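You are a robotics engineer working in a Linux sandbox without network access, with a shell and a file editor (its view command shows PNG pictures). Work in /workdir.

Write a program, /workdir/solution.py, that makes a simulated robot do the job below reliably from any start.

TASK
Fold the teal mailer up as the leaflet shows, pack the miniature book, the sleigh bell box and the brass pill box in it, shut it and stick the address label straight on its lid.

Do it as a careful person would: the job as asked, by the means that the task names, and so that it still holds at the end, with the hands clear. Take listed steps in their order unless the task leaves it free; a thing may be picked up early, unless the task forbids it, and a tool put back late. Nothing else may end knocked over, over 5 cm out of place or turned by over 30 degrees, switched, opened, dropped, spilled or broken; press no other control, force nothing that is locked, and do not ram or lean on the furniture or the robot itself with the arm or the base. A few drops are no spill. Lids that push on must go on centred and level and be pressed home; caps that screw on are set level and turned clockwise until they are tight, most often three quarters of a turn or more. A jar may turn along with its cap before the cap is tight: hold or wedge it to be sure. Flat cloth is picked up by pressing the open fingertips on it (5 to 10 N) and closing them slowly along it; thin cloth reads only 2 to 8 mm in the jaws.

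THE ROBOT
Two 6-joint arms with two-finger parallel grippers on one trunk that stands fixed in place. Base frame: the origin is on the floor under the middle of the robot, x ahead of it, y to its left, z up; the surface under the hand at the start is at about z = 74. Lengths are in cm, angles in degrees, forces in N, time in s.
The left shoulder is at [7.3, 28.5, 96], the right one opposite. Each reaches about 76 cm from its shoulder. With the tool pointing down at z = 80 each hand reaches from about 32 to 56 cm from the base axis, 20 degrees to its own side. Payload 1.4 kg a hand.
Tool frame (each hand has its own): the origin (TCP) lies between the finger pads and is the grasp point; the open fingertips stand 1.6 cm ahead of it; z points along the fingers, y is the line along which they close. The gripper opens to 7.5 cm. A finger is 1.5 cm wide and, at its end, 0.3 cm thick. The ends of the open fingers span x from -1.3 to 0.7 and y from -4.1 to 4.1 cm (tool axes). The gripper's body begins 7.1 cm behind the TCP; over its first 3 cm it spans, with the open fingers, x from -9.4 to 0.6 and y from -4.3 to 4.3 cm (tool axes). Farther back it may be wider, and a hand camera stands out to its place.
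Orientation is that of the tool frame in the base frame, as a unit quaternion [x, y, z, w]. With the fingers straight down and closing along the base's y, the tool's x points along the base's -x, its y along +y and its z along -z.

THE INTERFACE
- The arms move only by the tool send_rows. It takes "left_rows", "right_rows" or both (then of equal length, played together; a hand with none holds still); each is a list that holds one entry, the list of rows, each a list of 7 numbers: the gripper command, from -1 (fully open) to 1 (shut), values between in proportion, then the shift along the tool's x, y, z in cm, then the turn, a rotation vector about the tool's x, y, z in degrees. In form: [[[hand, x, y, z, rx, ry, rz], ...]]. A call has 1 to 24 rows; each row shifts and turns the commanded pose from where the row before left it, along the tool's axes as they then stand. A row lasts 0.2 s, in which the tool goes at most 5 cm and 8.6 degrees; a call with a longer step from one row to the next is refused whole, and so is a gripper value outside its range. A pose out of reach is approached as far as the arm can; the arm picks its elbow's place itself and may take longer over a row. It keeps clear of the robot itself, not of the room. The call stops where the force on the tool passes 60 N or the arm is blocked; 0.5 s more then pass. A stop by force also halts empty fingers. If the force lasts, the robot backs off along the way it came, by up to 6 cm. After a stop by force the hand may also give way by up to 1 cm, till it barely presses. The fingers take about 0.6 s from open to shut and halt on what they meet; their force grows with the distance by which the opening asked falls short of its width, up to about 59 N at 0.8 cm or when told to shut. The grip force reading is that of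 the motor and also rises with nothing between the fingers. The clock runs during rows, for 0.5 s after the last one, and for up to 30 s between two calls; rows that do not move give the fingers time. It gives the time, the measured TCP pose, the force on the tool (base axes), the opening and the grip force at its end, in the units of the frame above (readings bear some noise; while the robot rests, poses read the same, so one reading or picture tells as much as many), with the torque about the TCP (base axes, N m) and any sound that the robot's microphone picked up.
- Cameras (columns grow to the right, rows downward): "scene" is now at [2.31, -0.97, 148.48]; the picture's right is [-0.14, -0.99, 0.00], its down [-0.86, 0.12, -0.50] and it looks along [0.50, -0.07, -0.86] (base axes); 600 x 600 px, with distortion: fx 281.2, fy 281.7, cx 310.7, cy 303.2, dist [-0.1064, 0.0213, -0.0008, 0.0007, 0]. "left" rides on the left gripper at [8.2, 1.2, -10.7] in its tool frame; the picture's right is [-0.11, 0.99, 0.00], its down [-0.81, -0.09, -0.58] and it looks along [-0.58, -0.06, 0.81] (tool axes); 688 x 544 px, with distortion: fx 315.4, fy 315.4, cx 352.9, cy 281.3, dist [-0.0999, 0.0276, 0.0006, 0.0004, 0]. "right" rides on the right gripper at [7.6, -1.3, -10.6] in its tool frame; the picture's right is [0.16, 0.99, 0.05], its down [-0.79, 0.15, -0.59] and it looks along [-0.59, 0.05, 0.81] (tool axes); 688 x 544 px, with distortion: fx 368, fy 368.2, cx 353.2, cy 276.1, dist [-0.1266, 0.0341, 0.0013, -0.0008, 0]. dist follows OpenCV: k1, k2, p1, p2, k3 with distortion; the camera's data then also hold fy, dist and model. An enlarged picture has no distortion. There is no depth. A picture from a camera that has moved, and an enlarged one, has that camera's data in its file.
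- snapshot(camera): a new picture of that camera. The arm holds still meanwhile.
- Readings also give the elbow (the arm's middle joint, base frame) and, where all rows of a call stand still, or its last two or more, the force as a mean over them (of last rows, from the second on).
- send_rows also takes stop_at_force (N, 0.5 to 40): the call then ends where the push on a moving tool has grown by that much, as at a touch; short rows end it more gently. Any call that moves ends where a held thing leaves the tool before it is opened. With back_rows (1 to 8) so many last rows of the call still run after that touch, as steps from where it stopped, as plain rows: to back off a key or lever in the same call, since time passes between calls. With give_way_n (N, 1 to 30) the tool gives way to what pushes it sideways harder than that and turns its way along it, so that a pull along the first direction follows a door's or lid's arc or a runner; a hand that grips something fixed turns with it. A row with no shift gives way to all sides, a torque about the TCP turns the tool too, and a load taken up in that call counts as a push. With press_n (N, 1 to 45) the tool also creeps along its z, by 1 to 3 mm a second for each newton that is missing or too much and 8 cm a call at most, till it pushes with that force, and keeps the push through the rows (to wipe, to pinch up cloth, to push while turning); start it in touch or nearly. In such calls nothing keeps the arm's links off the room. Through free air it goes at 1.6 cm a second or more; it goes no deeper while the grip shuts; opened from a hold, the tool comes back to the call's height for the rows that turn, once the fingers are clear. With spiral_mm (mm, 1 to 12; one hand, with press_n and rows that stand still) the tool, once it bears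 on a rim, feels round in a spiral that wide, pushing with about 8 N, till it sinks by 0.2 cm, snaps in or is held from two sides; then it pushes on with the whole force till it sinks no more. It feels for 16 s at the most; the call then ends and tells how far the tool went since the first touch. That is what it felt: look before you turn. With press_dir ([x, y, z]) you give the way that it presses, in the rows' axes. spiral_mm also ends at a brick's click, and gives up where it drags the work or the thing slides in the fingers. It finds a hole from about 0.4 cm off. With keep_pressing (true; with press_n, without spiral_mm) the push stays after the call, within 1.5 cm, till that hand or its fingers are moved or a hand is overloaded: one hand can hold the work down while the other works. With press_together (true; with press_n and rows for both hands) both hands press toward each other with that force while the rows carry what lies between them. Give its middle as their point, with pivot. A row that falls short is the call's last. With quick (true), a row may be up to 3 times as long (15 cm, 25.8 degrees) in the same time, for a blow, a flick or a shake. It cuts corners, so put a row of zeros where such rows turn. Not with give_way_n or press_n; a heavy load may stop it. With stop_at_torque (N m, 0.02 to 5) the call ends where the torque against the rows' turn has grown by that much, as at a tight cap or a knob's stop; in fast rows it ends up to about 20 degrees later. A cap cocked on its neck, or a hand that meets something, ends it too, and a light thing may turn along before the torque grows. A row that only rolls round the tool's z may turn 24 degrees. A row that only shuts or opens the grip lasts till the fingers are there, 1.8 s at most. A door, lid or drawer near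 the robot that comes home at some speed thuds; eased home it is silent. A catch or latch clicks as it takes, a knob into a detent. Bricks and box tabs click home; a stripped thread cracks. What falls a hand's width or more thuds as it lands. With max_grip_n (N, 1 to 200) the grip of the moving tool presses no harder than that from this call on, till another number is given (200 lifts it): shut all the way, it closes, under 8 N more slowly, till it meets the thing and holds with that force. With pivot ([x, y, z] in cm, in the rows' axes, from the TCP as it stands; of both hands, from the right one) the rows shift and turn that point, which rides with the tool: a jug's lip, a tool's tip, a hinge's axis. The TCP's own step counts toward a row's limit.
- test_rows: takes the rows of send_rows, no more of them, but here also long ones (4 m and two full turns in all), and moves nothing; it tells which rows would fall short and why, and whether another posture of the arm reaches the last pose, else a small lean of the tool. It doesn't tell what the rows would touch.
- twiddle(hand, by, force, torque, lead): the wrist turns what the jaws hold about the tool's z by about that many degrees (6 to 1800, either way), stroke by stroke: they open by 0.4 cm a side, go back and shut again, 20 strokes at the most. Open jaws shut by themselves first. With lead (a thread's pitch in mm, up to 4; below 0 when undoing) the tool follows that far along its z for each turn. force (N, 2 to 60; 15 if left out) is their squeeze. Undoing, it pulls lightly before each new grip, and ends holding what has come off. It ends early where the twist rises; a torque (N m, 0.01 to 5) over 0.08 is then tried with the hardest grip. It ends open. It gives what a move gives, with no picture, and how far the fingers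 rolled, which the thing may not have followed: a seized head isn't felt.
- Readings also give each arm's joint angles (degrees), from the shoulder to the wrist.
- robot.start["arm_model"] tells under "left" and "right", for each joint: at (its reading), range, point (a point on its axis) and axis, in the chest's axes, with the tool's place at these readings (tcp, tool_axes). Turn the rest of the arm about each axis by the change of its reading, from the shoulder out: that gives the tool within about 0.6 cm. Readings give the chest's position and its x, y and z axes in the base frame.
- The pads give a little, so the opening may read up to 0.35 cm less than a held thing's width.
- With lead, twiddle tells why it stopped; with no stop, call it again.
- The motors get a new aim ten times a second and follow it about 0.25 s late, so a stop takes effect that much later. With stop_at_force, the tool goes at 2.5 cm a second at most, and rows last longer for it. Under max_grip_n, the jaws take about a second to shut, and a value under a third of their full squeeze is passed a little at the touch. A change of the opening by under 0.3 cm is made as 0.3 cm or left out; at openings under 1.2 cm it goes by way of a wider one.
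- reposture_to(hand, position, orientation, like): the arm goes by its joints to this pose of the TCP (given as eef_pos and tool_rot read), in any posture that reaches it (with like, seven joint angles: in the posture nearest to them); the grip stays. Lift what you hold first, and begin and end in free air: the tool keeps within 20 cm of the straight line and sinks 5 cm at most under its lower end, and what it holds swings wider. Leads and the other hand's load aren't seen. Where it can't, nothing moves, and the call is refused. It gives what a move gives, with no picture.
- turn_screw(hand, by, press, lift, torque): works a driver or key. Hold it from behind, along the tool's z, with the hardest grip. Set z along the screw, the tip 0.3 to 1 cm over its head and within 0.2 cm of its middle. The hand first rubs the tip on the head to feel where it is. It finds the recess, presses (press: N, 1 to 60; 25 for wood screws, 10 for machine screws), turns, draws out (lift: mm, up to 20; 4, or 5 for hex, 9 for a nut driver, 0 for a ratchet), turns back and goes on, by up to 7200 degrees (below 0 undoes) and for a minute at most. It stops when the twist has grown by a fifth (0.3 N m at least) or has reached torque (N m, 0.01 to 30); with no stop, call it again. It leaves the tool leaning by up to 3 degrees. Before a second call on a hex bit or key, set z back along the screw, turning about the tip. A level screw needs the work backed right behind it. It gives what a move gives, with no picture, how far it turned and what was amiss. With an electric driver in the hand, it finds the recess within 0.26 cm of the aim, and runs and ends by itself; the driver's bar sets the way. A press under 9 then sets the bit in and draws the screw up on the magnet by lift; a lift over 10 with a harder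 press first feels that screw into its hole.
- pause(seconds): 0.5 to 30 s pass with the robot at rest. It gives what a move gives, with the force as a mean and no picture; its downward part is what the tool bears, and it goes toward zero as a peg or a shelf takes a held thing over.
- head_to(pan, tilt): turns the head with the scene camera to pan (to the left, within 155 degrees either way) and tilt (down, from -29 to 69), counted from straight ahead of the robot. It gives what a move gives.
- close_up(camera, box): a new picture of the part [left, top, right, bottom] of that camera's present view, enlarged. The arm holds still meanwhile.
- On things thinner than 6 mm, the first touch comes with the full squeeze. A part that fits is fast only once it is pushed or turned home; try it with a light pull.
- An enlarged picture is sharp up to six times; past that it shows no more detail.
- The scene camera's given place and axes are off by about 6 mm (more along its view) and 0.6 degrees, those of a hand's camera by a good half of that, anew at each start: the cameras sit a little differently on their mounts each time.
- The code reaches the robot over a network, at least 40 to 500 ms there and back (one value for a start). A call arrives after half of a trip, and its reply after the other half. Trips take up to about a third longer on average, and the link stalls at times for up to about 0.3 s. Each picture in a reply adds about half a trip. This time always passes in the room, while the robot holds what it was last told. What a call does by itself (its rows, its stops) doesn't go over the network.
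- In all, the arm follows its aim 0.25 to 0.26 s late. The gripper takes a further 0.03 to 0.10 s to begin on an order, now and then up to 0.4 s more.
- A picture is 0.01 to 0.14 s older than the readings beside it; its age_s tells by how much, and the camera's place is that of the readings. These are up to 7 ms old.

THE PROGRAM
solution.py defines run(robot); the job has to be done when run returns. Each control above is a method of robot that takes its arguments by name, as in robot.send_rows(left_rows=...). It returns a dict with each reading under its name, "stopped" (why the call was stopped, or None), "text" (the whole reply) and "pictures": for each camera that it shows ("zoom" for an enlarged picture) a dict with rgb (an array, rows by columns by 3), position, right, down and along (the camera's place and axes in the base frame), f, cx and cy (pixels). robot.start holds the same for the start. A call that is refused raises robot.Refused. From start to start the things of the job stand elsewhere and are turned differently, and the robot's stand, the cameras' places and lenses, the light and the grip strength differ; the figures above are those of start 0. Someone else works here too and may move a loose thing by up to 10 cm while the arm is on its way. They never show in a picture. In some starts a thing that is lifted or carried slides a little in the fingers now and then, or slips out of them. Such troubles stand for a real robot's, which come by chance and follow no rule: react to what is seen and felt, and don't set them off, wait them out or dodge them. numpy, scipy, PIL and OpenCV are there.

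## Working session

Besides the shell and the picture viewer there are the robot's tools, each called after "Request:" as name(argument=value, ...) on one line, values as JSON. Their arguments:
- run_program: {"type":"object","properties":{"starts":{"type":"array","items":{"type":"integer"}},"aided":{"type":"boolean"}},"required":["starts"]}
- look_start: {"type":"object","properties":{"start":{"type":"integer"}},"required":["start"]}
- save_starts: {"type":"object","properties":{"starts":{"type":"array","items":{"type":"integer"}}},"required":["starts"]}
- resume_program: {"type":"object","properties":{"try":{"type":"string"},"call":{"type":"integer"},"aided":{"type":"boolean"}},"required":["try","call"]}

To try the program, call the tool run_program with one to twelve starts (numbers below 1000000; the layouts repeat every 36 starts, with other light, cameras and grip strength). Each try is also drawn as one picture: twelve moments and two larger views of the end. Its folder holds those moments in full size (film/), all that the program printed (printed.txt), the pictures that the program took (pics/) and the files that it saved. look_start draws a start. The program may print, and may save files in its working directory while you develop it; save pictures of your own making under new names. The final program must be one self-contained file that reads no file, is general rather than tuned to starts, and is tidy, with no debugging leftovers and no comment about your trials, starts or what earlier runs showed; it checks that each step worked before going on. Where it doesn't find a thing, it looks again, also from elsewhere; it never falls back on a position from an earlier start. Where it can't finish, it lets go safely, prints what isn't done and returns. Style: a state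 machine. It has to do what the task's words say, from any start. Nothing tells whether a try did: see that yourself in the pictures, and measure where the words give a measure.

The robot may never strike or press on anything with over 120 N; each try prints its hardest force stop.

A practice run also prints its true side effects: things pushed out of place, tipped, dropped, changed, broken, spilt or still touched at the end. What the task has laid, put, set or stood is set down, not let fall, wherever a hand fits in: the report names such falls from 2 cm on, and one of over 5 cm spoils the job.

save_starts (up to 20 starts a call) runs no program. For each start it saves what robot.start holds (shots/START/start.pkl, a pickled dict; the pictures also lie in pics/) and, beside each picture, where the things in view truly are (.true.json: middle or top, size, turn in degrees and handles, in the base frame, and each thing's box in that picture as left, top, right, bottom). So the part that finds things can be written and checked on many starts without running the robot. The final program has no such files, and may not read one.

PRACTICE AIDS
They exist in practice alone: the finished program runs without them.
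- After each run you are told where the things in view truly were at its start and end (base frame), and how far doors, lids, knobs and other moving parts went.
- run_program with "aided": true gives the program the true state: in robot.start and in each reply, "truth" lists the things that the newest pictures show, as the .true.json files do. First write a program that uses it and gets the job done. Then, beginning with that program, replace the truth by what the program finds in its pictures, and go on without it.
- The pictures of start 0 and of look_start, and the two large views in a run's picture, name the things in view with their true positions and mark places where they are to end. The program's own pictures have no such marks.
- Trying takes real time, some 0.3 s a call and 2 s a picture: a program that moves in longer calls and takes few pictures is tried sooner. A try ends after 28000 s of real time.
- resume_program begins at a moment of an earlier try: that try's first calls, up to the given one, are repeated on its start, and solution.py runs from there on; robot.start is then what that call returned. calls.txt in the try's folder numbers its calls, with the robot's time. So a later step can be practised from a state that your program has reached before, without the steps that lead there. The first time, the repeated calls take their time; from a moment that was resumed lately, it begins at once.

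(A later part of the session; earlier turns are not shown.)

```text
truly, at the start (base frame, cm): teal mailer middle [45.2, -8.8, 73.9], turned -98.0 degrees; miniature book middle [43.6, -44.8, 75.2], turned 108.0 degrees; teal mailer inside top [45.6, -8.9, 74.1], turned -98.0 degrees; sleigh bell box middle [57.1, -44.1, 75.3], turned -65.0 degrees; brass pill box middle [50.8, -44.3, 75.2], turned 73.0 degrees; address label middle [53.9, 27.0, 81.3], turned -119.0 degrees; teal mailer left front ear middle [38.2, 4.5, 73.9], turned to -0.0 degrees (shut 90.0, open 0.0); teal mailer front wall middle [36.3, -7.5, 73.9], turned to 0.0 degrees (shut 90.0, open 0.0); teal mailer left outer wall middle [47.1, 4.0, 73.9], turned to -0.0 degrees (shut 90.0, open 0.0); teal mailer left wall top middle [47.7, 7.5, 73.9], turned to 0.0 degrees (shut 90.0, open 0.0); teal mailer right front ear middle [34.6, -19.5, 73.9], turned to -0.0 degrees (shut 90.0, open 0.0); teal mailer left inner wall middle [48.2, 10.9, 73.9], turned to 0.0 degrees (shut 90.0, open 0.0); teal mailer right outer wall middle [43.3, -21.7, 73.9], turned to -0.0 degrees (shut 90.0, open 0.0); teal mailer left back ear middle [55.8, 1.9, 73.9], turned to 0.0 degrees (shut 90.0, open 0.0); teal mailer back wall middle [54.2, -10.1, 73.9], turned to -0.0 degrees (shut 90.0, open 0.0); order tray middle [50.8, -45.1, 74.3], turned -87.0 degrees
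truly, at the end (base frame, cm): teal mailer middle [41.9, 5.9, 73.9], turned -98.0 degrees; address label middle [42.7, 5.8, 80.2], turned -99.0 degrees; order tray middle [50.8, -45.1, 74.4], turned -87.0 degrees; teal mailer left wall top middle [43.2, 15.3, 80.2], turned to 93.1 degrees (shut 90.0, open 0.0); teal mailer left front ear middle [40.0, 15.7, 77.0], turned to 90.0 degrees (shut 90.0, open 0.0); teal mailer left outer wall middle [43.3, 15.6, 77.1], turned to 89.6 degrees (shut 90.0, open 0.0); teal mailer left inner wall middle [43.2, 14.9, 77.1], turned to 86.3 degrees (shut 90.0, open 0.0); teal mailer left lid wing middle [43.2, 14.3, 77.7], turned to 94.4 degrees (shut 90.0, open 0.0)
truly, parts that move: teal mailer left front ear turns from 90 (shut) to 0 (open) degrees: -0 at the start, -3.3 to 167.2 on the way, 90 at the end; teal mailer front wall turns from 90 (shut) to 0 (open) degrees: 0 at the start, 0 to 136.2 on the way, 89.4 at the end; teal mailer left outer wall turns from 90 (shut) to 0 (open) degrees: -0 at the start, -8.6 to 90.5 on the way, 89.6 at the end; teal mailer left wall top turns from 90 (shut) to 0 (open) degrees: 0 at the start, -3.7 to 94.5 on the way, 93.1 at the end; teal mailer right front ear turns from 90 (shut) to 0 (open) degrees: -0 at the start, -3.3 to 160.4 on the way, 89.5 at the end; teal mailer left inner wall turns from 90 (shut) to 0 (open) degrees: 0 at the start, -3.1 to 110.6 on the way, 86.3 at the end; teal mailer right outer wall turns from 90 (shut) to 0 (open) degrees: -0 at the start, -0 to 90.9 on the way, 89.6 at the end; teal mailer left back ear turns from 90 (shut) to 0 (open) degrees: 0 at the start, -1.4 to 166.5 on the way, 89.5 at the end
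Trouble trying to pack the book: the book is not in the fingers

start 133: the program ran to its end; ended at 1679 s after 770 calls; force stops 0; side effects: mailer back was changed; picture: runs/123_start133/film.png
truly, at the start (base frame, cm): teal mailer middle [30.0, 2.3, 73.3], turned -87.0 degrees; miniature book middle [40.6, -25.5, 74.6], turned 84.0 degrees; teal mailer inside top [30.4, 2.3, 73.5], turned -87.0 degrees; sleigh bell box middle [42.9, -41.4, 74.7], turned -164.0 degrees; brass pill box middle [39.9, -33.8, 74.6], turned 57.0 degrees; address label middle [25.4, 41.8, 80.7], turned -66.0 degrees; teal mailer right inner wall middle [31.0, -17.6, 73.3], turned to 0.0 degrees (shut 90.0, open 0.0); teal mailer right wall top middle [30.9, -14.1, 73.3], turned to 0.0 degrees (shut 90.0, open 0.0); teal mailer right outer wall middle [30.7, -10.7, 73.3], turned to -0.0 degrees (shut 90.0, open 0.0); teal mailer right back ear middle [39.5, -9.3, 73.3], turned to 0.0 degrees (shut 90.0, open 0.0); order tray middle [41.4, -33.1, 73.8], turned -166.0 degrees; teal mailer front wall middle [21.0, 1.9, 73.3], turned to 0.0 degrees (shut 90.0, open 0.0); teal mailer right front ear middle [21.7, -10.2, 73.3], turned to -0.0 degrees (shut 90.0, open 0.0); teal mailer left outer wall middle [29.3, 15.3, 73.3], turned to -0.0 degrees (shut 90.0, open 0.0); teal mailer left front ear middle [20.5, 14.0, 73.3], turned to -0.0 degrees (shut 90.0, open 0.0); teal mailer left wall top middle [29.2, 18.8, 73.3], turned to 0.0 degrees (shut 90.0, open 0.0)
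truly, at the end (base frame, cm): teal mailer middle [41.7, 6.0, 73.3], turned -87.0 degrees; address label middle [41.9, 6.1, 79.6], turned -86.0 degrees; label feeder middle [28.8, 43.3, 76.9], turned -66.0 degrees; mailing carton right flap middle [46.8, 35.4, 82.5], turned to -2.3 degrees (shut -90.0, open 60.0); mailing carton front flap middle [53.6, 43.2, 82.9], turned to 6.0 degrees (shut -90.0, open 60.0); order tray middle [41.3, -32.9, 73.8], turned -164.0 degrees; mailing carton back flap middle [55.7, 31.1, 82.9], turned to -7.9 degrees (shut -90.0, open 60.0); mailing carton middle [54.7, 36.8, 76.3], turned -170.0 degrees; teal mailer left wall top middle [41.1, 15.5, 79.6], turned to 89.0 degrees (shut 90.0, open 0.0); mailing carton left flap middle [63.2, 38.3, 82.5], turned to 7.0 degrees (shut -90.0, open 60.0); teal mailer left front ear middle [37.9, 15.2, 76.4], turned to 90.0 degrees (shut 90.0, open 0.0); teal mailer left outer wall middle [41.1, 15.8, 76.5], turned to 89.6 degrees (shut 90.0, open 0.0); teal mailer left inner wall middle [41.2, 15.1, 76.5], turned to 90.3 degrees (shut 90.0, open 0.0); teal mailer left lid wing middle [41.3, 14.5, 77.1], turned to 94.4 degrees (shut 90.0, open 0.0)
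truly, parts that move: teal mailer right inner wall turns from 90 (shut) to 0 (open) degrees: 0 at the start, 0 to 114.1 on the way, 90.7 at the end; teal mailer right wall top turns from 90 (shut) to 0 (open) degrees: 0 at the start, 0 to 90 on the way, 88.7 at the end; teal mailer right outer wall turns from 90 (shut) to 0 (open) degrees: -0 at the start, -0.3 to 91.1 on the way, 89.6 at the end; teal mailer right back ear turns from 90 (shut) to 0 (open) degrees: 0 at the start, -4.3 to 158 on the way, 89.5 at the end; teal mailer front wall turns from 90 (shut) to 0 (open) degrees: 0 at the start, 0 to 135.3 on the way, 89.4 at the end; teal mailer right front ear turns from 90 (shut) to 0 (open) degrees: -0 at the start, -1.9 to 163.2 on the way, 89.8 at the end; teal mailer left outer wall turns from 90 (shut) to 0 (open) degrees: -0 at the start, -3.1 to 90.6 on the way, 89.6 at the end; teal mailer left front ear turns from 90 (shut) to 0 (open) degrees: -0 at the start, -1.9 to 166.3 on the way, 90 at the end
The check failed after trying to fold the left ears in

start 147: the program ran to its end; ended at 1364 s after 738 calls; force stops 0; side effects: none; picture: runs/123_start147/film.png
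truly, at the start (base frame, cm): teal mailer middle [39.1, -5.6, 73.8], turned -85.0 degrees; miniature book middle [34.7, -36.2, 75.0], turned 175.0 degrees; teal mailer inside top [39.5, -5.6, 74.0], turned -85.0 degrees; sleigh bell box middle [48.7, -37.6, 75.2], turned -117.0 degrees; brass pill box middle [40.9, -35.0, 75.0], turned -81.0 degrees; address label middle [41.8, 37.1, 81.2], turned -105.0 degrees; teal mailer left front ear middle [29.2, 5.7, 73.8], turned to -0.0 degrees (shut 90.0, open 0.0); teal mailer front wall middle [30.2, -6.4, 73.8], turned to 0.0 degrees (shut 90.0, open 0.0); teal mailer left outer wall middle [38.0, 7.3, 73.8], turned to -0.0 degrees (shut 90.0, open 0.0); teal mailer left wall top middle [37.7, 10.8, 73.8], turned to 0.0 degrees (shut 90.0, open 0.0); teal mailer left inner wall middle [37.3, 14.2, 73.8], turned to 0.0 degrees (shut 90.0, open 0.0); teal mailer left back ear middle [46.9, 7.3, 73.8], turned to 0.0 degrees (shut 90.0, open 0.0); teal mailer right front ear middle [31.4, -18.5, 73.8], turned to -0.0 degrees (shut 90.0, open 0.0); teal mailer back wall middle [48.2, -4.8, 73.8], turned to -0.0 degrees (shut 90.0, open 0.0); teal mailer right inner wall middle [40.9, -25.4, 73.8], turned to 0.0 degrees (shut 90.0, open 0.0); teal mailer right wall top middle [40.6, -22.0, 73.8], turned to 0.0 degrees (shut 90.0, open 0.0)
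truly, at the end (base frame, cm): teal mailer middle [41.9, 6.1, 73.8], turned -99.0 degrees; address label middle [42.2, 6.3, 80.1], turned -98.0 degrees; label feeder middle [45.4, 36.2, 77.4], turned -105.0 degrees; order tray middle [41.8, -36.0, 74.2], turned -91.0 degrees; mailing carton right flap middle [55.7, 31.5, 83.0], turned to 5.0 degrees (shut -90.0, open 60.0); teal mailer left wall top middle [43.3, 15.5, 80.1], turned to 90.4 degrees (shut 90.0, open 0.0); teal mailer left front ear middle [40.1, 15.9, 76.9], turned to 89.9 degrees (shut 90.0, open 0.0); teal mailer left outer wall middle [43.4, 15.8, 77.0], turned to 89.6 degrees (shut 90.0, open 0.0); mailing carton front flap middle [65.2, 36.5, 83.4], turned to 6.0 degrees (shut -90.0, open 60.0); teal mailer left inner wall middle [43.3, 15.1, 77.0], turned to 88.9 degrees (shut 90.0, open 0.0); teal mailer left lid wing middle [43.3, 14.5, 77.6], turned to 92.8 degrees (shut 90.0, open 0.0)
truly, parts that move: teal mailer left front ear turns from 90 (shut) to 0 (open) degrees: -0 at the start, -3.9 to 163.6 on the way, 89.9 at the end; teal mailer front wall turns from 90 (shut) to 0 (open) degrees: 0 at the start, 0 to 136.5 on the way, 89.4 at the end; teal mailer left outer wall turns from 90 (shut) to 0 (open) degrees: -0 at the start, -0.4 to 90.6 on the way, 89.6 at the end; teal mailer left wall top turns from 90 (shut) to 0 (open) degrees: 0 at the start, -0.1 to 98.9 on the way, 90.4 at the end; teal mailer left inner wall turns from 90 (shut) to 0 (open) degrees: 0 at the start, 0 to 105.7 on the way, 88.9 at the end; teal mailer left back ear turns from 90 (shut) to 0 (open) degrees: 0 at the start, -1 to 165.3 on the way, 90 at the end; teal mailer right front ear turns from 90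 (shut) to 0 (open) degrees: -0 at the start, -3.9 to 166.9 on the way, 89.9 at the end; teal mailer back wall turns from 90 (shut) to 0 (open) degrees: -0 at the start, -0 to 91.2 on the way, 90.8 at the end

start 150: the program ran to its end; ended at 1630 s after 736 calls; force stops 0; side effects: none; picture: runs/123_start150/film.png
truly, at the start (base frame, cm): teal mailer middle [43.9, 19.7, 73.3], turned 171.0 degrees; miniature book middle [31.1, -23.9, 74.6], turned 177.0 degrees; teal mailer inside top [43.8, 19.3, 73.4], turned 171.0 degrees; sleigh bell box middle [46.6, -26.5, 74.8], turned 81.0 degrees; brass pill box middle [38.7, -23.4, 74.7], turned -108.0 degrees; address label middle [37.2, 44.4, 80.6], turned -67.0 degrees; teal mailer right back ear middle [30.5, 12.8, 73.3], turned to 0.0 degrees (shut 90.0, open 0.0); teal mailer right outer wall middle [31.1, 21.8, 73.3], turned to -0.0 degrees (shut 90.0, open 0.0); teal mailer back wall middle [42.4, 10.7, 73.3], turned to -0.0 degrees (shut 90.0, open 0.0); teal mailer tuck flap middle [39.6, -6.5, 73.3], turned to -0.0 degrees (shut 90.0, open 0.0); order tray middle [38.2, -26.2, 73.8], turned -101.0 degrees; teal mailer right wall top middle [27.6, 22.4, 73.3], turned to -0.0 degrees (shut 90.0, open 0.0); teal mailer right lid wing middle [30.1, 3.7, 73.3], turned to 0.0 degrees (shut 90.0, open 0.0); teal mailer right inner wall middle [24.3, 22.9, 73.3], turned to 0.0 degrees (shut 90.0, open 0.0); teal mailer lid middle [41.0, 2.0, 73.3], turned to -0.0 degrees (shut 90.0, open 0.0); teal mailer right front ear middle [33.4, 30.4, 73.3], turned to -0.0 degrees (shut 90.0, open 0.0)
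truly, at the end (base frame, cm): teal mailer middle [40.2, 3.0, 73.3], turned -88.0 degrees; address label middle [40.7, 3.0, 79.6], turned -88.0 degrees; label feeder middle [40.6, 45.9, 76.9], turned -67.0 degrees; order tray middle [38.2, -26.2, 73.8], turned -101.0 degrees; mailing carton right flap middle [61.1, 49.6, 82.5], turned to 5.0 degrees (shut -90.0, open 60.0); mailing carton back flap middle [62.7, 39.1, 82.9], turned to 4.0 degrees (shut -90.0, open 60.0); teal mailer left wall top middle [39.9, 12.5, 79.6], turned to 93.6 degrees (shut 90.0, open 0.0); teal mailer left front ear middle [36.6, 12.4, 76.3], turned to 89.7 degrees (shut 90.0, open 0.0); teal mailer left outer wall middle [39.8, 12.8, 76.5], turned to 89.6 degrees (shut 90.0, open 0.0); teal mailer left inner wall middle [39.9, 12.1, 76.5], turned to 85.8 degrees (shut 90.0, open 0.0); teal mailer left lid wing middle [40.0, 11.5, 77.0], turned to 94.7 degrees (shut 90.0, open 0.0)
truly, parts that move: teal mailer right back ear turns from 90 (shut) to 0 (open) degrees: 0 at the start, -4.4 to 158.4 on the way, 89.5 at the end; teal mailer right outer wall turns from 90 (shut) to 0 (open) degrees: -0 at the start, -0.6 to 90.6 on the way, 89.6 at the end; teal mailer back wall turns from 90 (shut) to 0 (open) degrees: -0 at the start, -0 to 91.1 on the way, 90.9 at the end; teal mailer tuck flap turns from 90 (shut) to 0 (open) degrees: -0 at the start, -0 to 118.2 on the way, 88.1 at the end; teal mailer right wall top turns from 90 (shut) to 0 (open) degrees: -0 at the start, -0 to 95.6 on the way, 89.2 at the end; teal mailer right lid wing turns from 90 (shut) to 0 (open) degrees: 0 at the start, -21.4 to 163.1 on the way, 94.2 at the end; teal mailer right inner wall turns from 90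 (shut) to 0 (open) degrees: 0 at the start, 0 to 110.2 on the way, 90.1 at the end; teal mailer lid turns from 90 (shut) to 0 (open) degrees: -0 at the start, -5.9 to 91.5 on the way, 91.4 at the end

start 158: the program ran to its end; ended at 1272 s after 706 calls; force stops 0; side effects: none; picture: runs/123_start158/film.png
truly, at the start (base frame, cm): teal mailer middle [34.9, 10.5, 75.0], turned -55.0 degrees; miniature book middle [58.0, -19.3, 76.3], turned 13.0 degrees; teal mailer inside top [35.2, 10.7, 75.1], turned -55.0 degrees; sleigh bell box middle [45.9, -25.0, 76.4], turned -29.0 degrees; brass pill box middle [52.5, -21.9, 76.3], turned -21.0 degrees; address label middle [34.0, 52.7, 82.3], turned -112.0 degrees; teal mailer left outer wall middle [27.4, 21.1, 75.0], turned to -0.0 degrees (shut 90.0, open 0.0); teal mailer left front ear middle [20.6, 15.3, 75.0], turned to -0.0 degrees (shut 90.0, open 0.0); teal mailer left wall top middle [25.5, 24.0, 75.0], turned to 0.0 degrees (shut 90.0, open 0.0); teal mailer front wall middle [27.4, 5.3, 75.0], turned to 0.0 degrees (shut 90.0, open 0.0); teal mailer left back ear middle [35.3, 25.5, 75.0], turned to 0.0 degrees (shut 90.0, open 0.0); teal mailer left inner wall middle [23.5, 26.8, 75.0], turned to 0.0 degrees (shut 90.0, open 0.0); teal mailer back wall middle [42.3, 15.6, 75.0], turned to -0.0 degrees (shut 90.0, open 0.0); teal mailer left lid wing middle [43.4, 29.8, 75.0], turned to 0.0 degrees (shut 90.0, open 0.0); teal mailer right outer wall middle [42.3, -0.2, 75.0], turned to -0.0 degrees (shut 90.0, open 0.0); teal mailer lid middle [49.6, 20.7, 75.0], turned to -0.0 degrees (shut 90.0, open 0.0)
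truly, at the end (base frame, cm): teal mailer middle [42.1, 5.7, 75.0], turned -104.0 degrees; address label middle [42.2, 5.8, 81.2], turned -104.0 degrees; label feeder middle [37.5, 51.3, 78.6], turned -112.0 degrees; mailing carton back flap middle [55.0, 48.8, 84.6], turned to 4.0 degrees (shut -90.0, open 60.0); mailing carton left flap middle [59.7, 39.3, 84.2], turned to 7.0 degrees (shut -90.0, open 60.0); mailing carton right flap middle [62.8, 56.0, 84.2], turned to 5.0 degrees (shut -90.0, open 60.0); teal mailer left wall top middle [44.3, 14.9, 81.3], turned to 89.9 degrees (shut 90.0, open 0.0); teal mailer left front ear middle [41.1, 15.7, 78.0], turned to 89.9 degrees (shut 90.0, open 0.0); mailing carton middle [61.3, 47.7, 77.9], turned 80.0 degrees; teal mailer left outer wall middle [44.4, 15.2, 78.2], turned to 89.6 degrees (shut 90.0, open 0.0); mailing carton front flap middle [67.7, 46.5, 84.6], turned to 6.0 degrees (shut -90.0, open 60.0); teal mailer left inner wall middle [44.2, 14.6, 78.2], turned to 89.4 degrees (shut 90.0, open 0.0); teal mailer left lid wing middle [44.2, 13.9, 78.7], turned to 93.9 degrees (shut 90.0, open 0.0); order tray middle [51.7, -21.7, 75.4], turned 114.0 degrees
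truly, parts that move: teal mailer left outer wall turns from 90 (shut) to 0 (open) degrees: -0 at the start, -5.1 to 90.4 on the way, 89.6 at the end; teal mailer left front ear turns from 90 (shut) to 0 (open) degrees: -0 at the start, -1.7 to 165.7 on the way, 89.9 at the end; teal mailer left wall top turns from 90 (shut) to 0 (open) degrees: 0 at the start, 0 to 98 on the way, 89.9 at the end; teal mailer front wall turns from 90 (shut) to 0 (open) degrees: 0 at the start, 0 to 135.2 on the way, 89.4 at the end; teal mailer left back ear turns from 90 (shut) to 0 (open) degrees: 0 at the start, -5.1 to 158.3 on the way, 89.5 at the end; teal mailer left inner wall turns from 90 (shut) to 0 (open) degrees: 0 at the start, 0 to 106.5 on the way, 89.4 at the end; teal mailer back wall turns from 90 (shut) to 0 (open) degrees: -0 at the start, -0.1 to 91.2 on the way, 90.8 at the end; teal mailer left lid wing turns from 90 (shut) to 0 (open) degrees: 0 at the start, 0 to 164.5 on the way, 93.9 at the end

start 161: the program ran to its end; ended at 1306 s after 713 calls; force stops 0; side effects: none; picture: runs/123_start161/film.png
truly, at the start (base frame, cm): teal mailer middle [43.6, 1.6, 73.9], turned -71.0 degrees; miniature book middle [38.2, -32.5, 75.2], turned -31.0 degrees; teal mailer inside top [44.0, 1.7, 74.0], turned -71.0 degrees; sleigh bell box middle [50.9, -37.4, 75.3], turned -132.0 degrees; brass pill box middle [45.0, -32.9, 75.1], turned -150.0 degrees; address label middle [30.4, 40.3, 81.2], turned -85.0 degrees; teal mailer left front ear middle [31.3, 10.2, 73.9], turned to -0.0 degrees (shut 90.0, open 0.0); teal mailer left outer wall middle [39.4, 13.9, 73.9], turned to -0.0 degrees (shut 90.0, open 0.0); teal mailer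 left wall top middle [38.3, 17.2, 73.9], turned to 0.0 degrees (shut 90.0, open 0.0); teal mailer left inner wall middle [37.2, 20.4, 73.9], turned to 0.0 degrees (shut 90.0, open 0.0); teal mailer right front ear middle [39.1, -12.7, 73.9], turned to -0.0 degrees (shut 90.0, open 0.0); teal mailer front wall middle [35.1, -1.3, 73.9], turned to 0.0 degrees (shut 90.0, open 0.0); order tray middle [43.7, -35.4, 74.3], turned -105.0 degrees; teal mailer left back ear middle [48.1, 16.0, 73.9], turned to 0.0 degrees (shut 90.0, open 0.0); teal mailer right inner wall middle [50.1, -17.2, 73.9], turned to 0.0 degrees (shut 90.0, open 0.0); teal mailer right wall top middle [49.0, -14.0, 73.9], turned to 0.0 degrees (shut 90.0, open 0.0)
truly, at the end (base frame, cm): teal mailer middle [42.7, 6.3, 73.9], turned -89.0 degrees; address label middle [42.5, 6.5, 80.1], turned -90.0 degrees; label feeder middle [34.1, 40.6, 77.5], turned -86.0 degrees; order tray middle [44.9, -35.4, 74.3], turned -105.0 degrees; mailing carton front flap middle [58.4, 35.9, 82.1], turned to 58.7 degrees (shut -90.0, open 60.0); teal mailer left wall top middle [42.5, 15.8, 80.2], turned to 89.7 degrees (shut 90.0, open 0.0); teal mailer left front ear middle [39.2, 15.7, 76.9], turned to 90.0 degrees (shut 90.0, open 0.0); mailing carton left flap middle [65.4, 45.9, 83.1], turned to 7.0 degrees (shut -90.0, open 60.0); teal mailer left outer wall middle [42.5, 16.1, 77.1], turned to 89.6 degrees (shut 90.0, open 0.0); teal mailer left inner wall middle [42.5, 15.4, 77.1], turned to 89.7 degrees (shut 90.0, open 0.0); teal mailer left lid wing middle [42.6, 14.8, 77.6], turned to 92.8 degrees (shut 90.0, open 0.0)
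truly, parts that move: teal mailer left front ear turns from 90 (shut) to 0 (open) degrees: -0 at the start, -3.2 to 166.7 on the way, 90 at the end; teal mailer left outer wall turns from 90 (shut) to 0 (open) degrees: -0 at the start, -6.9 to 91.1 on the way, 89.6 at the end; teal mailer left wall top turns from 90 (shut) to 0 (open) degrees: 0 at the start, 0 to 90.4 on the way, 89.7 at the end; teal mailer left inner wall turns from 90 (shut) to 0 (open) degrees: 0 at the start, 0 to 107.4 on the way, 89.7 at the end; teal mailer right front ear turns from 90 (shut) to 0 (open) degrees: -0 at the start, -3.2 to 163.1 on the way, 89.8 at the end; teal mailer front wall turns from 90 (shut) to 0 (open) degrees: 0 at the start, 0 to 136.1 on the way, 89.4 at the end; teal mailer left back ear turns from 90 (shut) to 0 (open) degrees: 0 at the start, -4 to 160.4 on the way, 89.5 at the end; teal mailer right inner wall turns from 90 (shut) to 0 (open) degrees: 0 at the start, 0 to 112.6 on the way, 89.9 at the end
Trouble trying to pack the sleigh bell box: the sleigh bell box is not in the fingers

start 165: the program ran to its end; ended at 1403 s after 758 calls; force stops 0; side effects: none; picture: runs/123_start165/film.png
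truly, at the start (base frame, cm): teal mailer middle [48.6, -0.7, 73.3], turned -158.0 degrees; miniature book middle [34.3, -30.8, 74.6], turned 71.0 degrees; teal mailer inside top [48.8, -1.1, 73.4], turned -158.0 degrees; sleigh bell box middle [32.4, -44.3, 74.7], turned -8.0 degrees; brass pill box middle [33.1, -37.5, 74.6], turned -65.0 degrees; address label middle [45.2, 32.2, 80.6], turned -58.0 degrees; label feeder middle [48.3, 34.2, 76.9], turned -58.0 degrees; order tray middle [35.2, -37.1, 73.8], turned -12.0 degrees; teal mailer right lid wing middle [45.0, -21.5, 73.3], turned to 0.0 degrees (shut 90.0, open 0.0); teal mailer right back ear middle [40.7, -13.5, 73.3], turned to 0.0 degrees (shut 90.0, open 0.0); teal mailer right inner wall middle [30.1, -8.1, 73.3], turned to 0.0 degrees (shut 90.0, open 0.0); teal mailer right wall top middle [33.3, -6.8, 73.3], turned to 0.0 degrees (shut 90.0, open 0.0); teal mailer right outer wall middle [36.6, -5.5, 73.3], turned to -0.0 degrees (shut 90.0, open 0.0); mailing carton front flap middle [68.5, 34.9, 82.9], turned to 6.0 degrees (shut -90.0, open 60.0); teal mailer lid middle [55.3, -17.4, 73.3], turned to -0.0 degrees (shut 90.0, open 0.0); teal mailer back wall middle [52.0, -9.1, 73.3], turned to -0.0 degrees (shut 90.0, open 0.0)
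truly, at the end (base frame, cm): teal mailer middle [42.2, 6.5, 73.3], turned -89.0 degrees; address label middle [42.4, 6.2, 79.5], turned -88.0 degrees; order tray middle [35.2, -37.1, 73.8], turned -12.0 degrees; label feeder middle [48.3, 34.2, 76.9], turned -58.0 degrees; teal mailer left wall top middle [42.1, 16.1, 79.6], turned to 89.1 degrees (shut 90.0, open 0.0); teal mailer left front ear middle [38.8, 16.0, 76.3], turned to 90.0 degrees (shut 90.0, open 0.0); teal mailer left outer wall middle [42.1, 16.4, 76.5], turned to 89.6 degrees (shut 90.0, open 0.0); teal mailer left inner wall middle [42.1, 15.7, 76.5], turned to 90.3 degrees (shut 90.0, open 0.0); teal mailer left lid wing middle [42.2, 15.1, 77.0], turned to 92.7 degrees (shut 90.0, open 0.0)
truly, parts that move: teal mailer right lid wing turns from 90 (shut) to 0 (open) degrees: 0 at the start, -23.7 to 163.2 on the way, 93.5 at the end; teal mailer right back ear turns from 90 (shut) to 0 (open) degrees: 0 at the start, -3.3 to 157.9 on the way, 89.5 at the end; teal mailer right inner wall turns from 90 (shut) to 0 (open) degrees: 0 at the start, 0 to 109.3 on the way, 89.8 at the end; teal mailer right wall top turns from 90 (shut) to 0 (open) degrees: 0 at the start, 0 to 90.8 on the way, 89.5 at the end; teal mailer right outer wall turns from 90 (shut) to 0 (open) degrees: -0 at the start, -0.2 to 90.5 on the way, 89.6 at the end; mailing carton front flap turns from -90 (shut) to 60 (open) degrees: 6 at the start, 6 to 6 on the way, 6 at the end; teal mailer lid turns from 90 (shut) to 0 (open) degrees: -0 at the start, -7.7 to 91.5 on the way, 91.5 at the end; teal mailer back wall turns from 90 (shut) to 0 (open) degrees: -0 at the start, -0 to 91.2 on the way, 90.8 at the end

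start 171: the program ran to its end; ended at 1040 s after 575 calls; force stops 0; side effects: none; picture: runs/123_start171/film.png
truly, at the start (base frame, cm): teal mailer middle [35.8, -9.4, 74.4], turned -91.0 degrees; miniature book middle [45.5, -41.2, 75.7], turned -55.0 degrees; teal mailer inside top [36.2, -9.4, 74.6], turned -91.0 degrees; sleigh bell box middle [30.8, -45.9, 75.9], turned -61.0 degrees; brass pill box middle [36.7, -43.6, 75.8], turned -68.0 degrees; address label middle [43.4, 26.1, 81.8], turned -50.0 degrees; teal mailer front wall middle [26.8, -9.2, 74.4], turned to 0.0 degrees (shut 90.0, open 0.0); teal mailer left front ear middle [27.2, 2.9, 74.4], turned to -0.0 degrees (shut 90.0, open 0.0); teal mailer right inner wall middle [35.4, -29.3, 74.4], turned to 0.0 degrees (shut 90.0, open 0.0); teal mailer left outer wall middle [36.1, 3.6, 74.4], turned to -0.0 degrees (shut 90.0, open 0.0); teal mailer right wall top middle [35.4, -25.9, 74.4], turned to 0.0 degrees (shut 90.0, open 0.0); order tray middle [38.7, -43.3, 74.9], turned -64.0 degrees; teal mailer left wall top middle [36.2, 7.0, 74.4], turned to 0.0 degrees (shut 90.0, open 0.0); teal mailer right front ear middle [26.6, -21.3, 74.4], turned to -0.0 degrees (shut 90.0, open 0.0); teal mailer right outer wall middle [35.5, -22.4, 74.4], turned to -0.0 degrees (shut 90.0, open 0.0); teal mailer left inner wall middle [36.3, 10.5, 74.4], turned to 0.0 degrees (shut 90.0, open 0.0)
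truly, at the end (base frame, cm): teal mailer middle [40.2, -6.0, 74.4], turned -89.0 degrees; miniature book middle [45.5, -41.2, 75.7], turned -55.0 degrees; teal mailer inside top [40.6, -6.0, 74.6], turned -89.0 degrees; sleigh bell box middle [30.8, -45.9, 75.9], turned -61.0 degrees; brass pill box middle [36.7, -43.6, 75.8], turned -68.0 degrees; address label middle [43.4, 26.1, 81.8], turned -50.0 degrees; order tray middle [38.7, -43.3, 74.9], turned -64.0 degrees; label feeder middle [46.2, 28.5, 78.0], turned -50.0 degrees; teal mailer right inner wall middle [40.6, -19.9, 78.8], turned to 34.7 degrees (shut 90.0, open 0.0); teal mailer right wall top middle [40.6, -21.9, 76.1], turned to 83.2 degrees (shut 90.0, open 0.0); teal mailer right front ear middle [36.6, -16.4, 77.8], turned to 71.5 degrees (shut 90.0, open 0.0); teal mailer right lid wing middle [48.9, -16.8, 86.3], turned to 0.8 degrees (shut 90.0, open 0.0); teal mailer right outer wall middle [40.6, -18.9, 75.1], turned to 12.3 degrees (shut 90.0, open 0.0); teal mailer right back ear middle [44.4, -15.4, 77.9], turned to 89.6 degrees (shut 90.0, open 0.0)
truly, parts that move: teal mailer front wall turns from 90 (shut) to 0 (open) degrees: 0 at the start, 0 to 135.4 on the way, 80.6 at the end; teal mailer left front ear turns from 90 (shut) to 0 (open) degrees: -0 at the start, -2.1 to 167.6 on the way, 85.5 at the end; teal mailer right inner wall turns from 90 (shut) to 0 (open) degrees: 0 at the start, 0 to 74.2 on the way, 34.7 at the end; teal mailer left outer wall turns from 90 (shut) to 0 (open) degrees: -0 at the start, -2 to 3.8 on the way, 0.2 at the end; teal mailer right wall top turns from 90 (shut) to 0 (open) degrees: 0 at the start, 0 to 156.2 on the way, 83.2 at the end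; teal mailer left wall top turns from 90 (shut) to 0 (open) degrees: 0 at the start, 0 to 1.2 on the way, 0.3 at the end; teal mailer right front ear turns from 90 (shut) to 0 (open) degrees: -0 at the start, -2.1 to 167.2 on the way, 71.5 at the end; teal mailer right outer wall turns from 90 (shut) to 0 (open) degrees: -0 at the start, -0.8 to 88.9 on the way, 12.3 at the end
Trouble trying to roll the right side over: the box slides from under the holding hand
Trouble trying to roll the right side over: a side wall does not roll over
Trouble trying to roll the right side over: a side wall does not roll over
Trouble trying to roll the right side over: a side wall does not roll over
Trouble trying to roll the right side over: a side wall does not roll over
Trouble trying to roll the right side over: a side wall does not roll over
Not done: roll the right side over, set the left ears again, make room for the left side, bend the left side up, roll the left side over, make room for packing, pack the pill box, pack the sleigh bell box, pack the book, make room for the lid, fold the right wing, fold the left wing, fold the tuck flap, lower the lid, shut the lid, turn the box to the label, peel the label, lay the label on the lid, press the label down straight

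start 179: the program ran to its end; ended at 1365 s after 726 calls; force stops 0; side effects: none; picture: runs/123_start179/film.png
truly, at the start (base frame, cm): teal mailer middle [34.4, 3.1, 74.4], turned -84.0 degrees; miniature book middle [29.8, -30.0, 75.7], turned 179.0 degrees; teal mailer inside top [34.8, 3.1, 74.6], turned -84.0 degrees; sleigh bell box middle [41.8, -31.4, 75.9], turned 89.0 degrees; brass pill box middle [36.0, -29.1, 75.8], turned -105.0 degrees; address label middle [35.6, 40.6, 81.8], turned -105.0 degrees; label feeder middle [39.2, 39.7, 78.0], turned -105.0 degrees; mailing carton back flap middle [48.7, 42.6, 84.1], turned to 4.0 degrees (shut -90.0, open 60.0); teal mailer right front ear middle [26.8, -9.9, 74.4], turned to -0.0 degrees (shut 90.0, open 0.0); teal mailer right inner wall middle [36.5, -16.7, 74.4], turned to 0.0 degrees (shut 90.0, open 0.0); teal mailer right wall top middle [36.1, -13.3, 74.4], turned to 0.0 degrees (shut 90.0, open 0.0); teal mailer right outer wall middle [35.7, -9.8, 74.4], turned to -0.0 degrees (shut 90.0, open 0.0); teal mailer left inner wall middle [32.3, 22.9, 74.4], turned to 0.0 degrees (shut 90.0, open 0.0); mailing carton left flap middle [53.2, 32.9, 83.6], turned to 7.0 degrees (shut -90.0, open 60.0); order tray middle [36.0, -30.0, 74.9], turned -92.0 degrees; teal mailer left wall top middle [32.6, 19.5, 74.4], turned to 0.0 degrees (shut 90.0, open 0.0)
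truly, at the end (base frame, cm): teal mailer middle [44.0, 7.1, 74.4], turned -100.0 degrees; address label middle [44.4, 7.3, 80.7], turned -100.0 degrees; mailing carton back flap middle [48.7, 42.6, 84.1], turned to 4.0 degrees (shut -90.0, open 60.0); label feeder middle [39.2, 39.7, 78.0], turned -105.0 degrees; order tray middle [36.2, -29.9, 74.9], turned -92.0 degrees; mailing carton right flap middle [56.7, 49.6, 83.6], turned to 5.0 degrees (shut -90.0, open 60.0); mailing carton left flap middle [53.2, 32.9, 83.6], turned to 7.0 degrees (shut -90.0, open 60.0); mailing carton middle [54.9, 41.3, 77.4], turned 78.0 degrees; mailing carton front flap middle [61.3, 39.9, 84.0], turned to 6.0 degrees (shut -90.0, open 60.0); teal mailer left wall top middle [45.7, 16.4, 80.7], turned to 90.4 degrees (shut 90.0, open 0.0); teal mailer left front ear middle [42.5, 17.0, 77.5], turned to 89.8 degrees (shut 90.0, open 0.0); teal mailer left outer wall middle [45.8, 16.8, 77.6], turned to 89.6 degrees (shut 90.0, open 0.0); teal mailer left inner wall middle [45.7, 16.1, 77.6], turned to 89.0 degrees (shut 90.0, open 0.0); teal mailer left lid wing middle [45.6, 15.5, 78.2], turned to 94.0 degrees (shut 90.0, open 0.0)
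truly, parts that move: mailing carton back flap turns from -90 (shut) to 60 (open) degrees: 4 at the start, 4 to 4 on the way, 4 at the end; teal mailer right front ear turns from 90 (shut) to 0 (open) degrees: -0 at the start, -2.8 to 170.3 on the way, 89.8 at the end; teal mailer right inner wall turns from 90 (shut) to 0 (open) degrees: 0 at the start, 0 to 111 on the way, 89.3 at the end; teal mailer right wall top turns from 90 (shut) to 0 (open) degrees: 0 at the start, 0 to 91.3 on the way, 90.1 at the end; teal mailer right outer wall turns from 90 (shut) to 0 (open) degrees: -0 at the start, -1.1 to 90.8 on the way, 89.6 at the end; teal mailer left inner wall turns from 90 (shut) to 0 (open) degrees: 0 at the start, 0 to 111.9 on the way, 89 at the end; mailing carton left flap turns from -90 (shut) to 60 (open) degrees: 7 at the start, 7 to 7 on the way, 7 at the end; teal mailer left wall top turns from 90 (shut) to 0 (open) degrees: 0 at the start, 0 to 91.1 on the way, 90.4 at the end
```

```bash
cd /workdir && ls && wc -l src/*.py && cat ls_ && cat ly && cat moved.py && cat fr.py
```

```text
a0.txt
a1.txt
all.py
all.txt
build.sh
cal1.py
cal2.py
cal3.py
cal4.py
cartons.pkl
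dj.py
dry.py
e.py
ed.py
exp1.py
exp2.py
exp3.py
final.py
fr.py
geo.py
grid.py
it.py
it2.py
it3.py
k1.py
keep.py
lay.py
lg
ll
log.txt
lp.py
ls_
lx
ly
mont.py
moved.py
o1.txt
o2.txt
opt.py
ov.py
palms.py
pics
pk.py
po.py
pr.py
probe.py
ratio.py
rolls.py
rolls2.py
runs
sag.py
shots
slid.py
slide.py
sol_120.py
solution.py
src
src_119
src_120
src_bak_086
src_old
start0
sub.py
t.py
t1.py
t2.py
t3.py
t4.py
t5.py
t6.py
t7.py
te.py
tips.py
top.py
tr.py
tt.py
vt.py
wings.py
y0.py
y_clean.py
zs.py
    78 src/a_base.py
    52 src/b_arm.py
   117 src/c_model.py
   291 src/d_rig.py
   386 src/e_vision.py
   194 src/f_job.py
   238 src/g_0hand.py
   421 src/g_fold.py
   119 src/h_pack.py
   168 src/i_lid.py
   165 src/j_label.py
    96 src/k_main.py
    12 src/y_try.py
    71 src/z_dev.py
  2408 total
#!/bin/bash
# ls_ run : retries, troubles and notices of all its starts
cd /workdir; for r in runs/$1_start*; do echo "== $r"; grep -E 'STATE.* [0-9]$|TROUBLE|TEXT|\] way|Error|END' $r/log.txt | grep -v "TEXT \['sound: [a-z ,]*click" | sed -E "s/ +/ /g; s/approached as far as the arm can: //; s/'//g" | cut -c1-${2:-170}; done
#!/bin/bash
# ly run_start [from [to [width]]] : very compact log
cd /workdir; ./lx $1 ${2:-0} ${3:-9999} ${4:-130} | grep -vE '\] (skim|up |touch|pushed|goal|plan|way|left |right )' 
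"""moved.py run_start ... : when bystanders moved"""
import sys,glob,pickle,re
for r in sys.argv[1:]:
    print(r); last={}
    states=[(int(m[1]),m[2]) for m in re.finditer(r'\[(\d+)\] STATE (.*)',open(f'runs/{r}/log.txt').read())]
    for f in sorted(glob.glob(f'runs/{r}/p*.pk')):
        n=int(re.search(r'/p(\d+)_',f)[1])
        for t in pickle.load(open(f,'rb'))['truth'] or []:
            k=t['name']
            if k.startswith(('teal','mini','sleigh','brass','address')): continue
            v=(t['now'],) if 'now' in t else (*t['centre'][:2],t.get('yaw',0))
            if k in last and max(abs(a-b)/s for a,b,s in zip(v,last[k][0],(3,) if len(v)==1 else (.5,.5,3)))>1:
                print('  ',k,last[k][0],'->',v,f'calls {last[k][1]}..{n}',[s for m,s in states if m<n][-1]); last[k]=(v,n)
            last[k]=(last.get(k,(v,))[0],n)
import sys,re,glob,pickle,runpy,os
G=runpy.run_path('solution.py'); parse=G['parse']
rows=[]
for r in sum([sorted(glob.glob(f'runs/{a}*')) for a in sys.argv[1:]],[]):
    try: T=open(r+'/log.txt').read()
    except: continue
    for blk in re.split(r'(?=\[\d+\] STATE)',T):
        if 'STATE roll the right' not in blk[:40]: continue
        pr=re.findall(r'\[(\d+)\] pressed (\d+).*?(\S+)\n',blk)
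        if not pr: continue
        n=int(pr[-1][0]); f=[p for k in (n,n-1,n+1) for p in glob.glob(f'{r}/p{k:03d}_s.pk')]
        a={}
        for k in range(n-1,n+4):
            for p in glob.glob(f'{r}/p{k:03d}_*.pk'): a.update(parse(pickle.load(open(p,'rb'))['truth'])[0])
        if 'front' not in a or 'back' not in a: continue
        palms=len(re.findall(r'\] palm ',blk)); ck=re.findall(r'clicks (\d)',blk); tr=re.findall(r'TROUBLE \[.*?\] (.*)',blk)
        sq=re.findall(r'squeezed (.*?)@',blk)
        g=lambda k:a.get(k,0)
        rows.append((min(a['front'],a['back']),f"{r[5:].replace('start','')}/{blk[:60].split('over')[1].split(chr(10))[0].strip() or 0} f{a['front']:.0f} b{a['back']:.0f} r{g(('front ear',1)):.0f},{g(('back ear',1)):.0f} n{len(pr)} p{palms} c{ck[0] if ck else tr[0][-9:] if tr else '?'}"))
print('; '.join(t for _,t in sorted(rows)))
```

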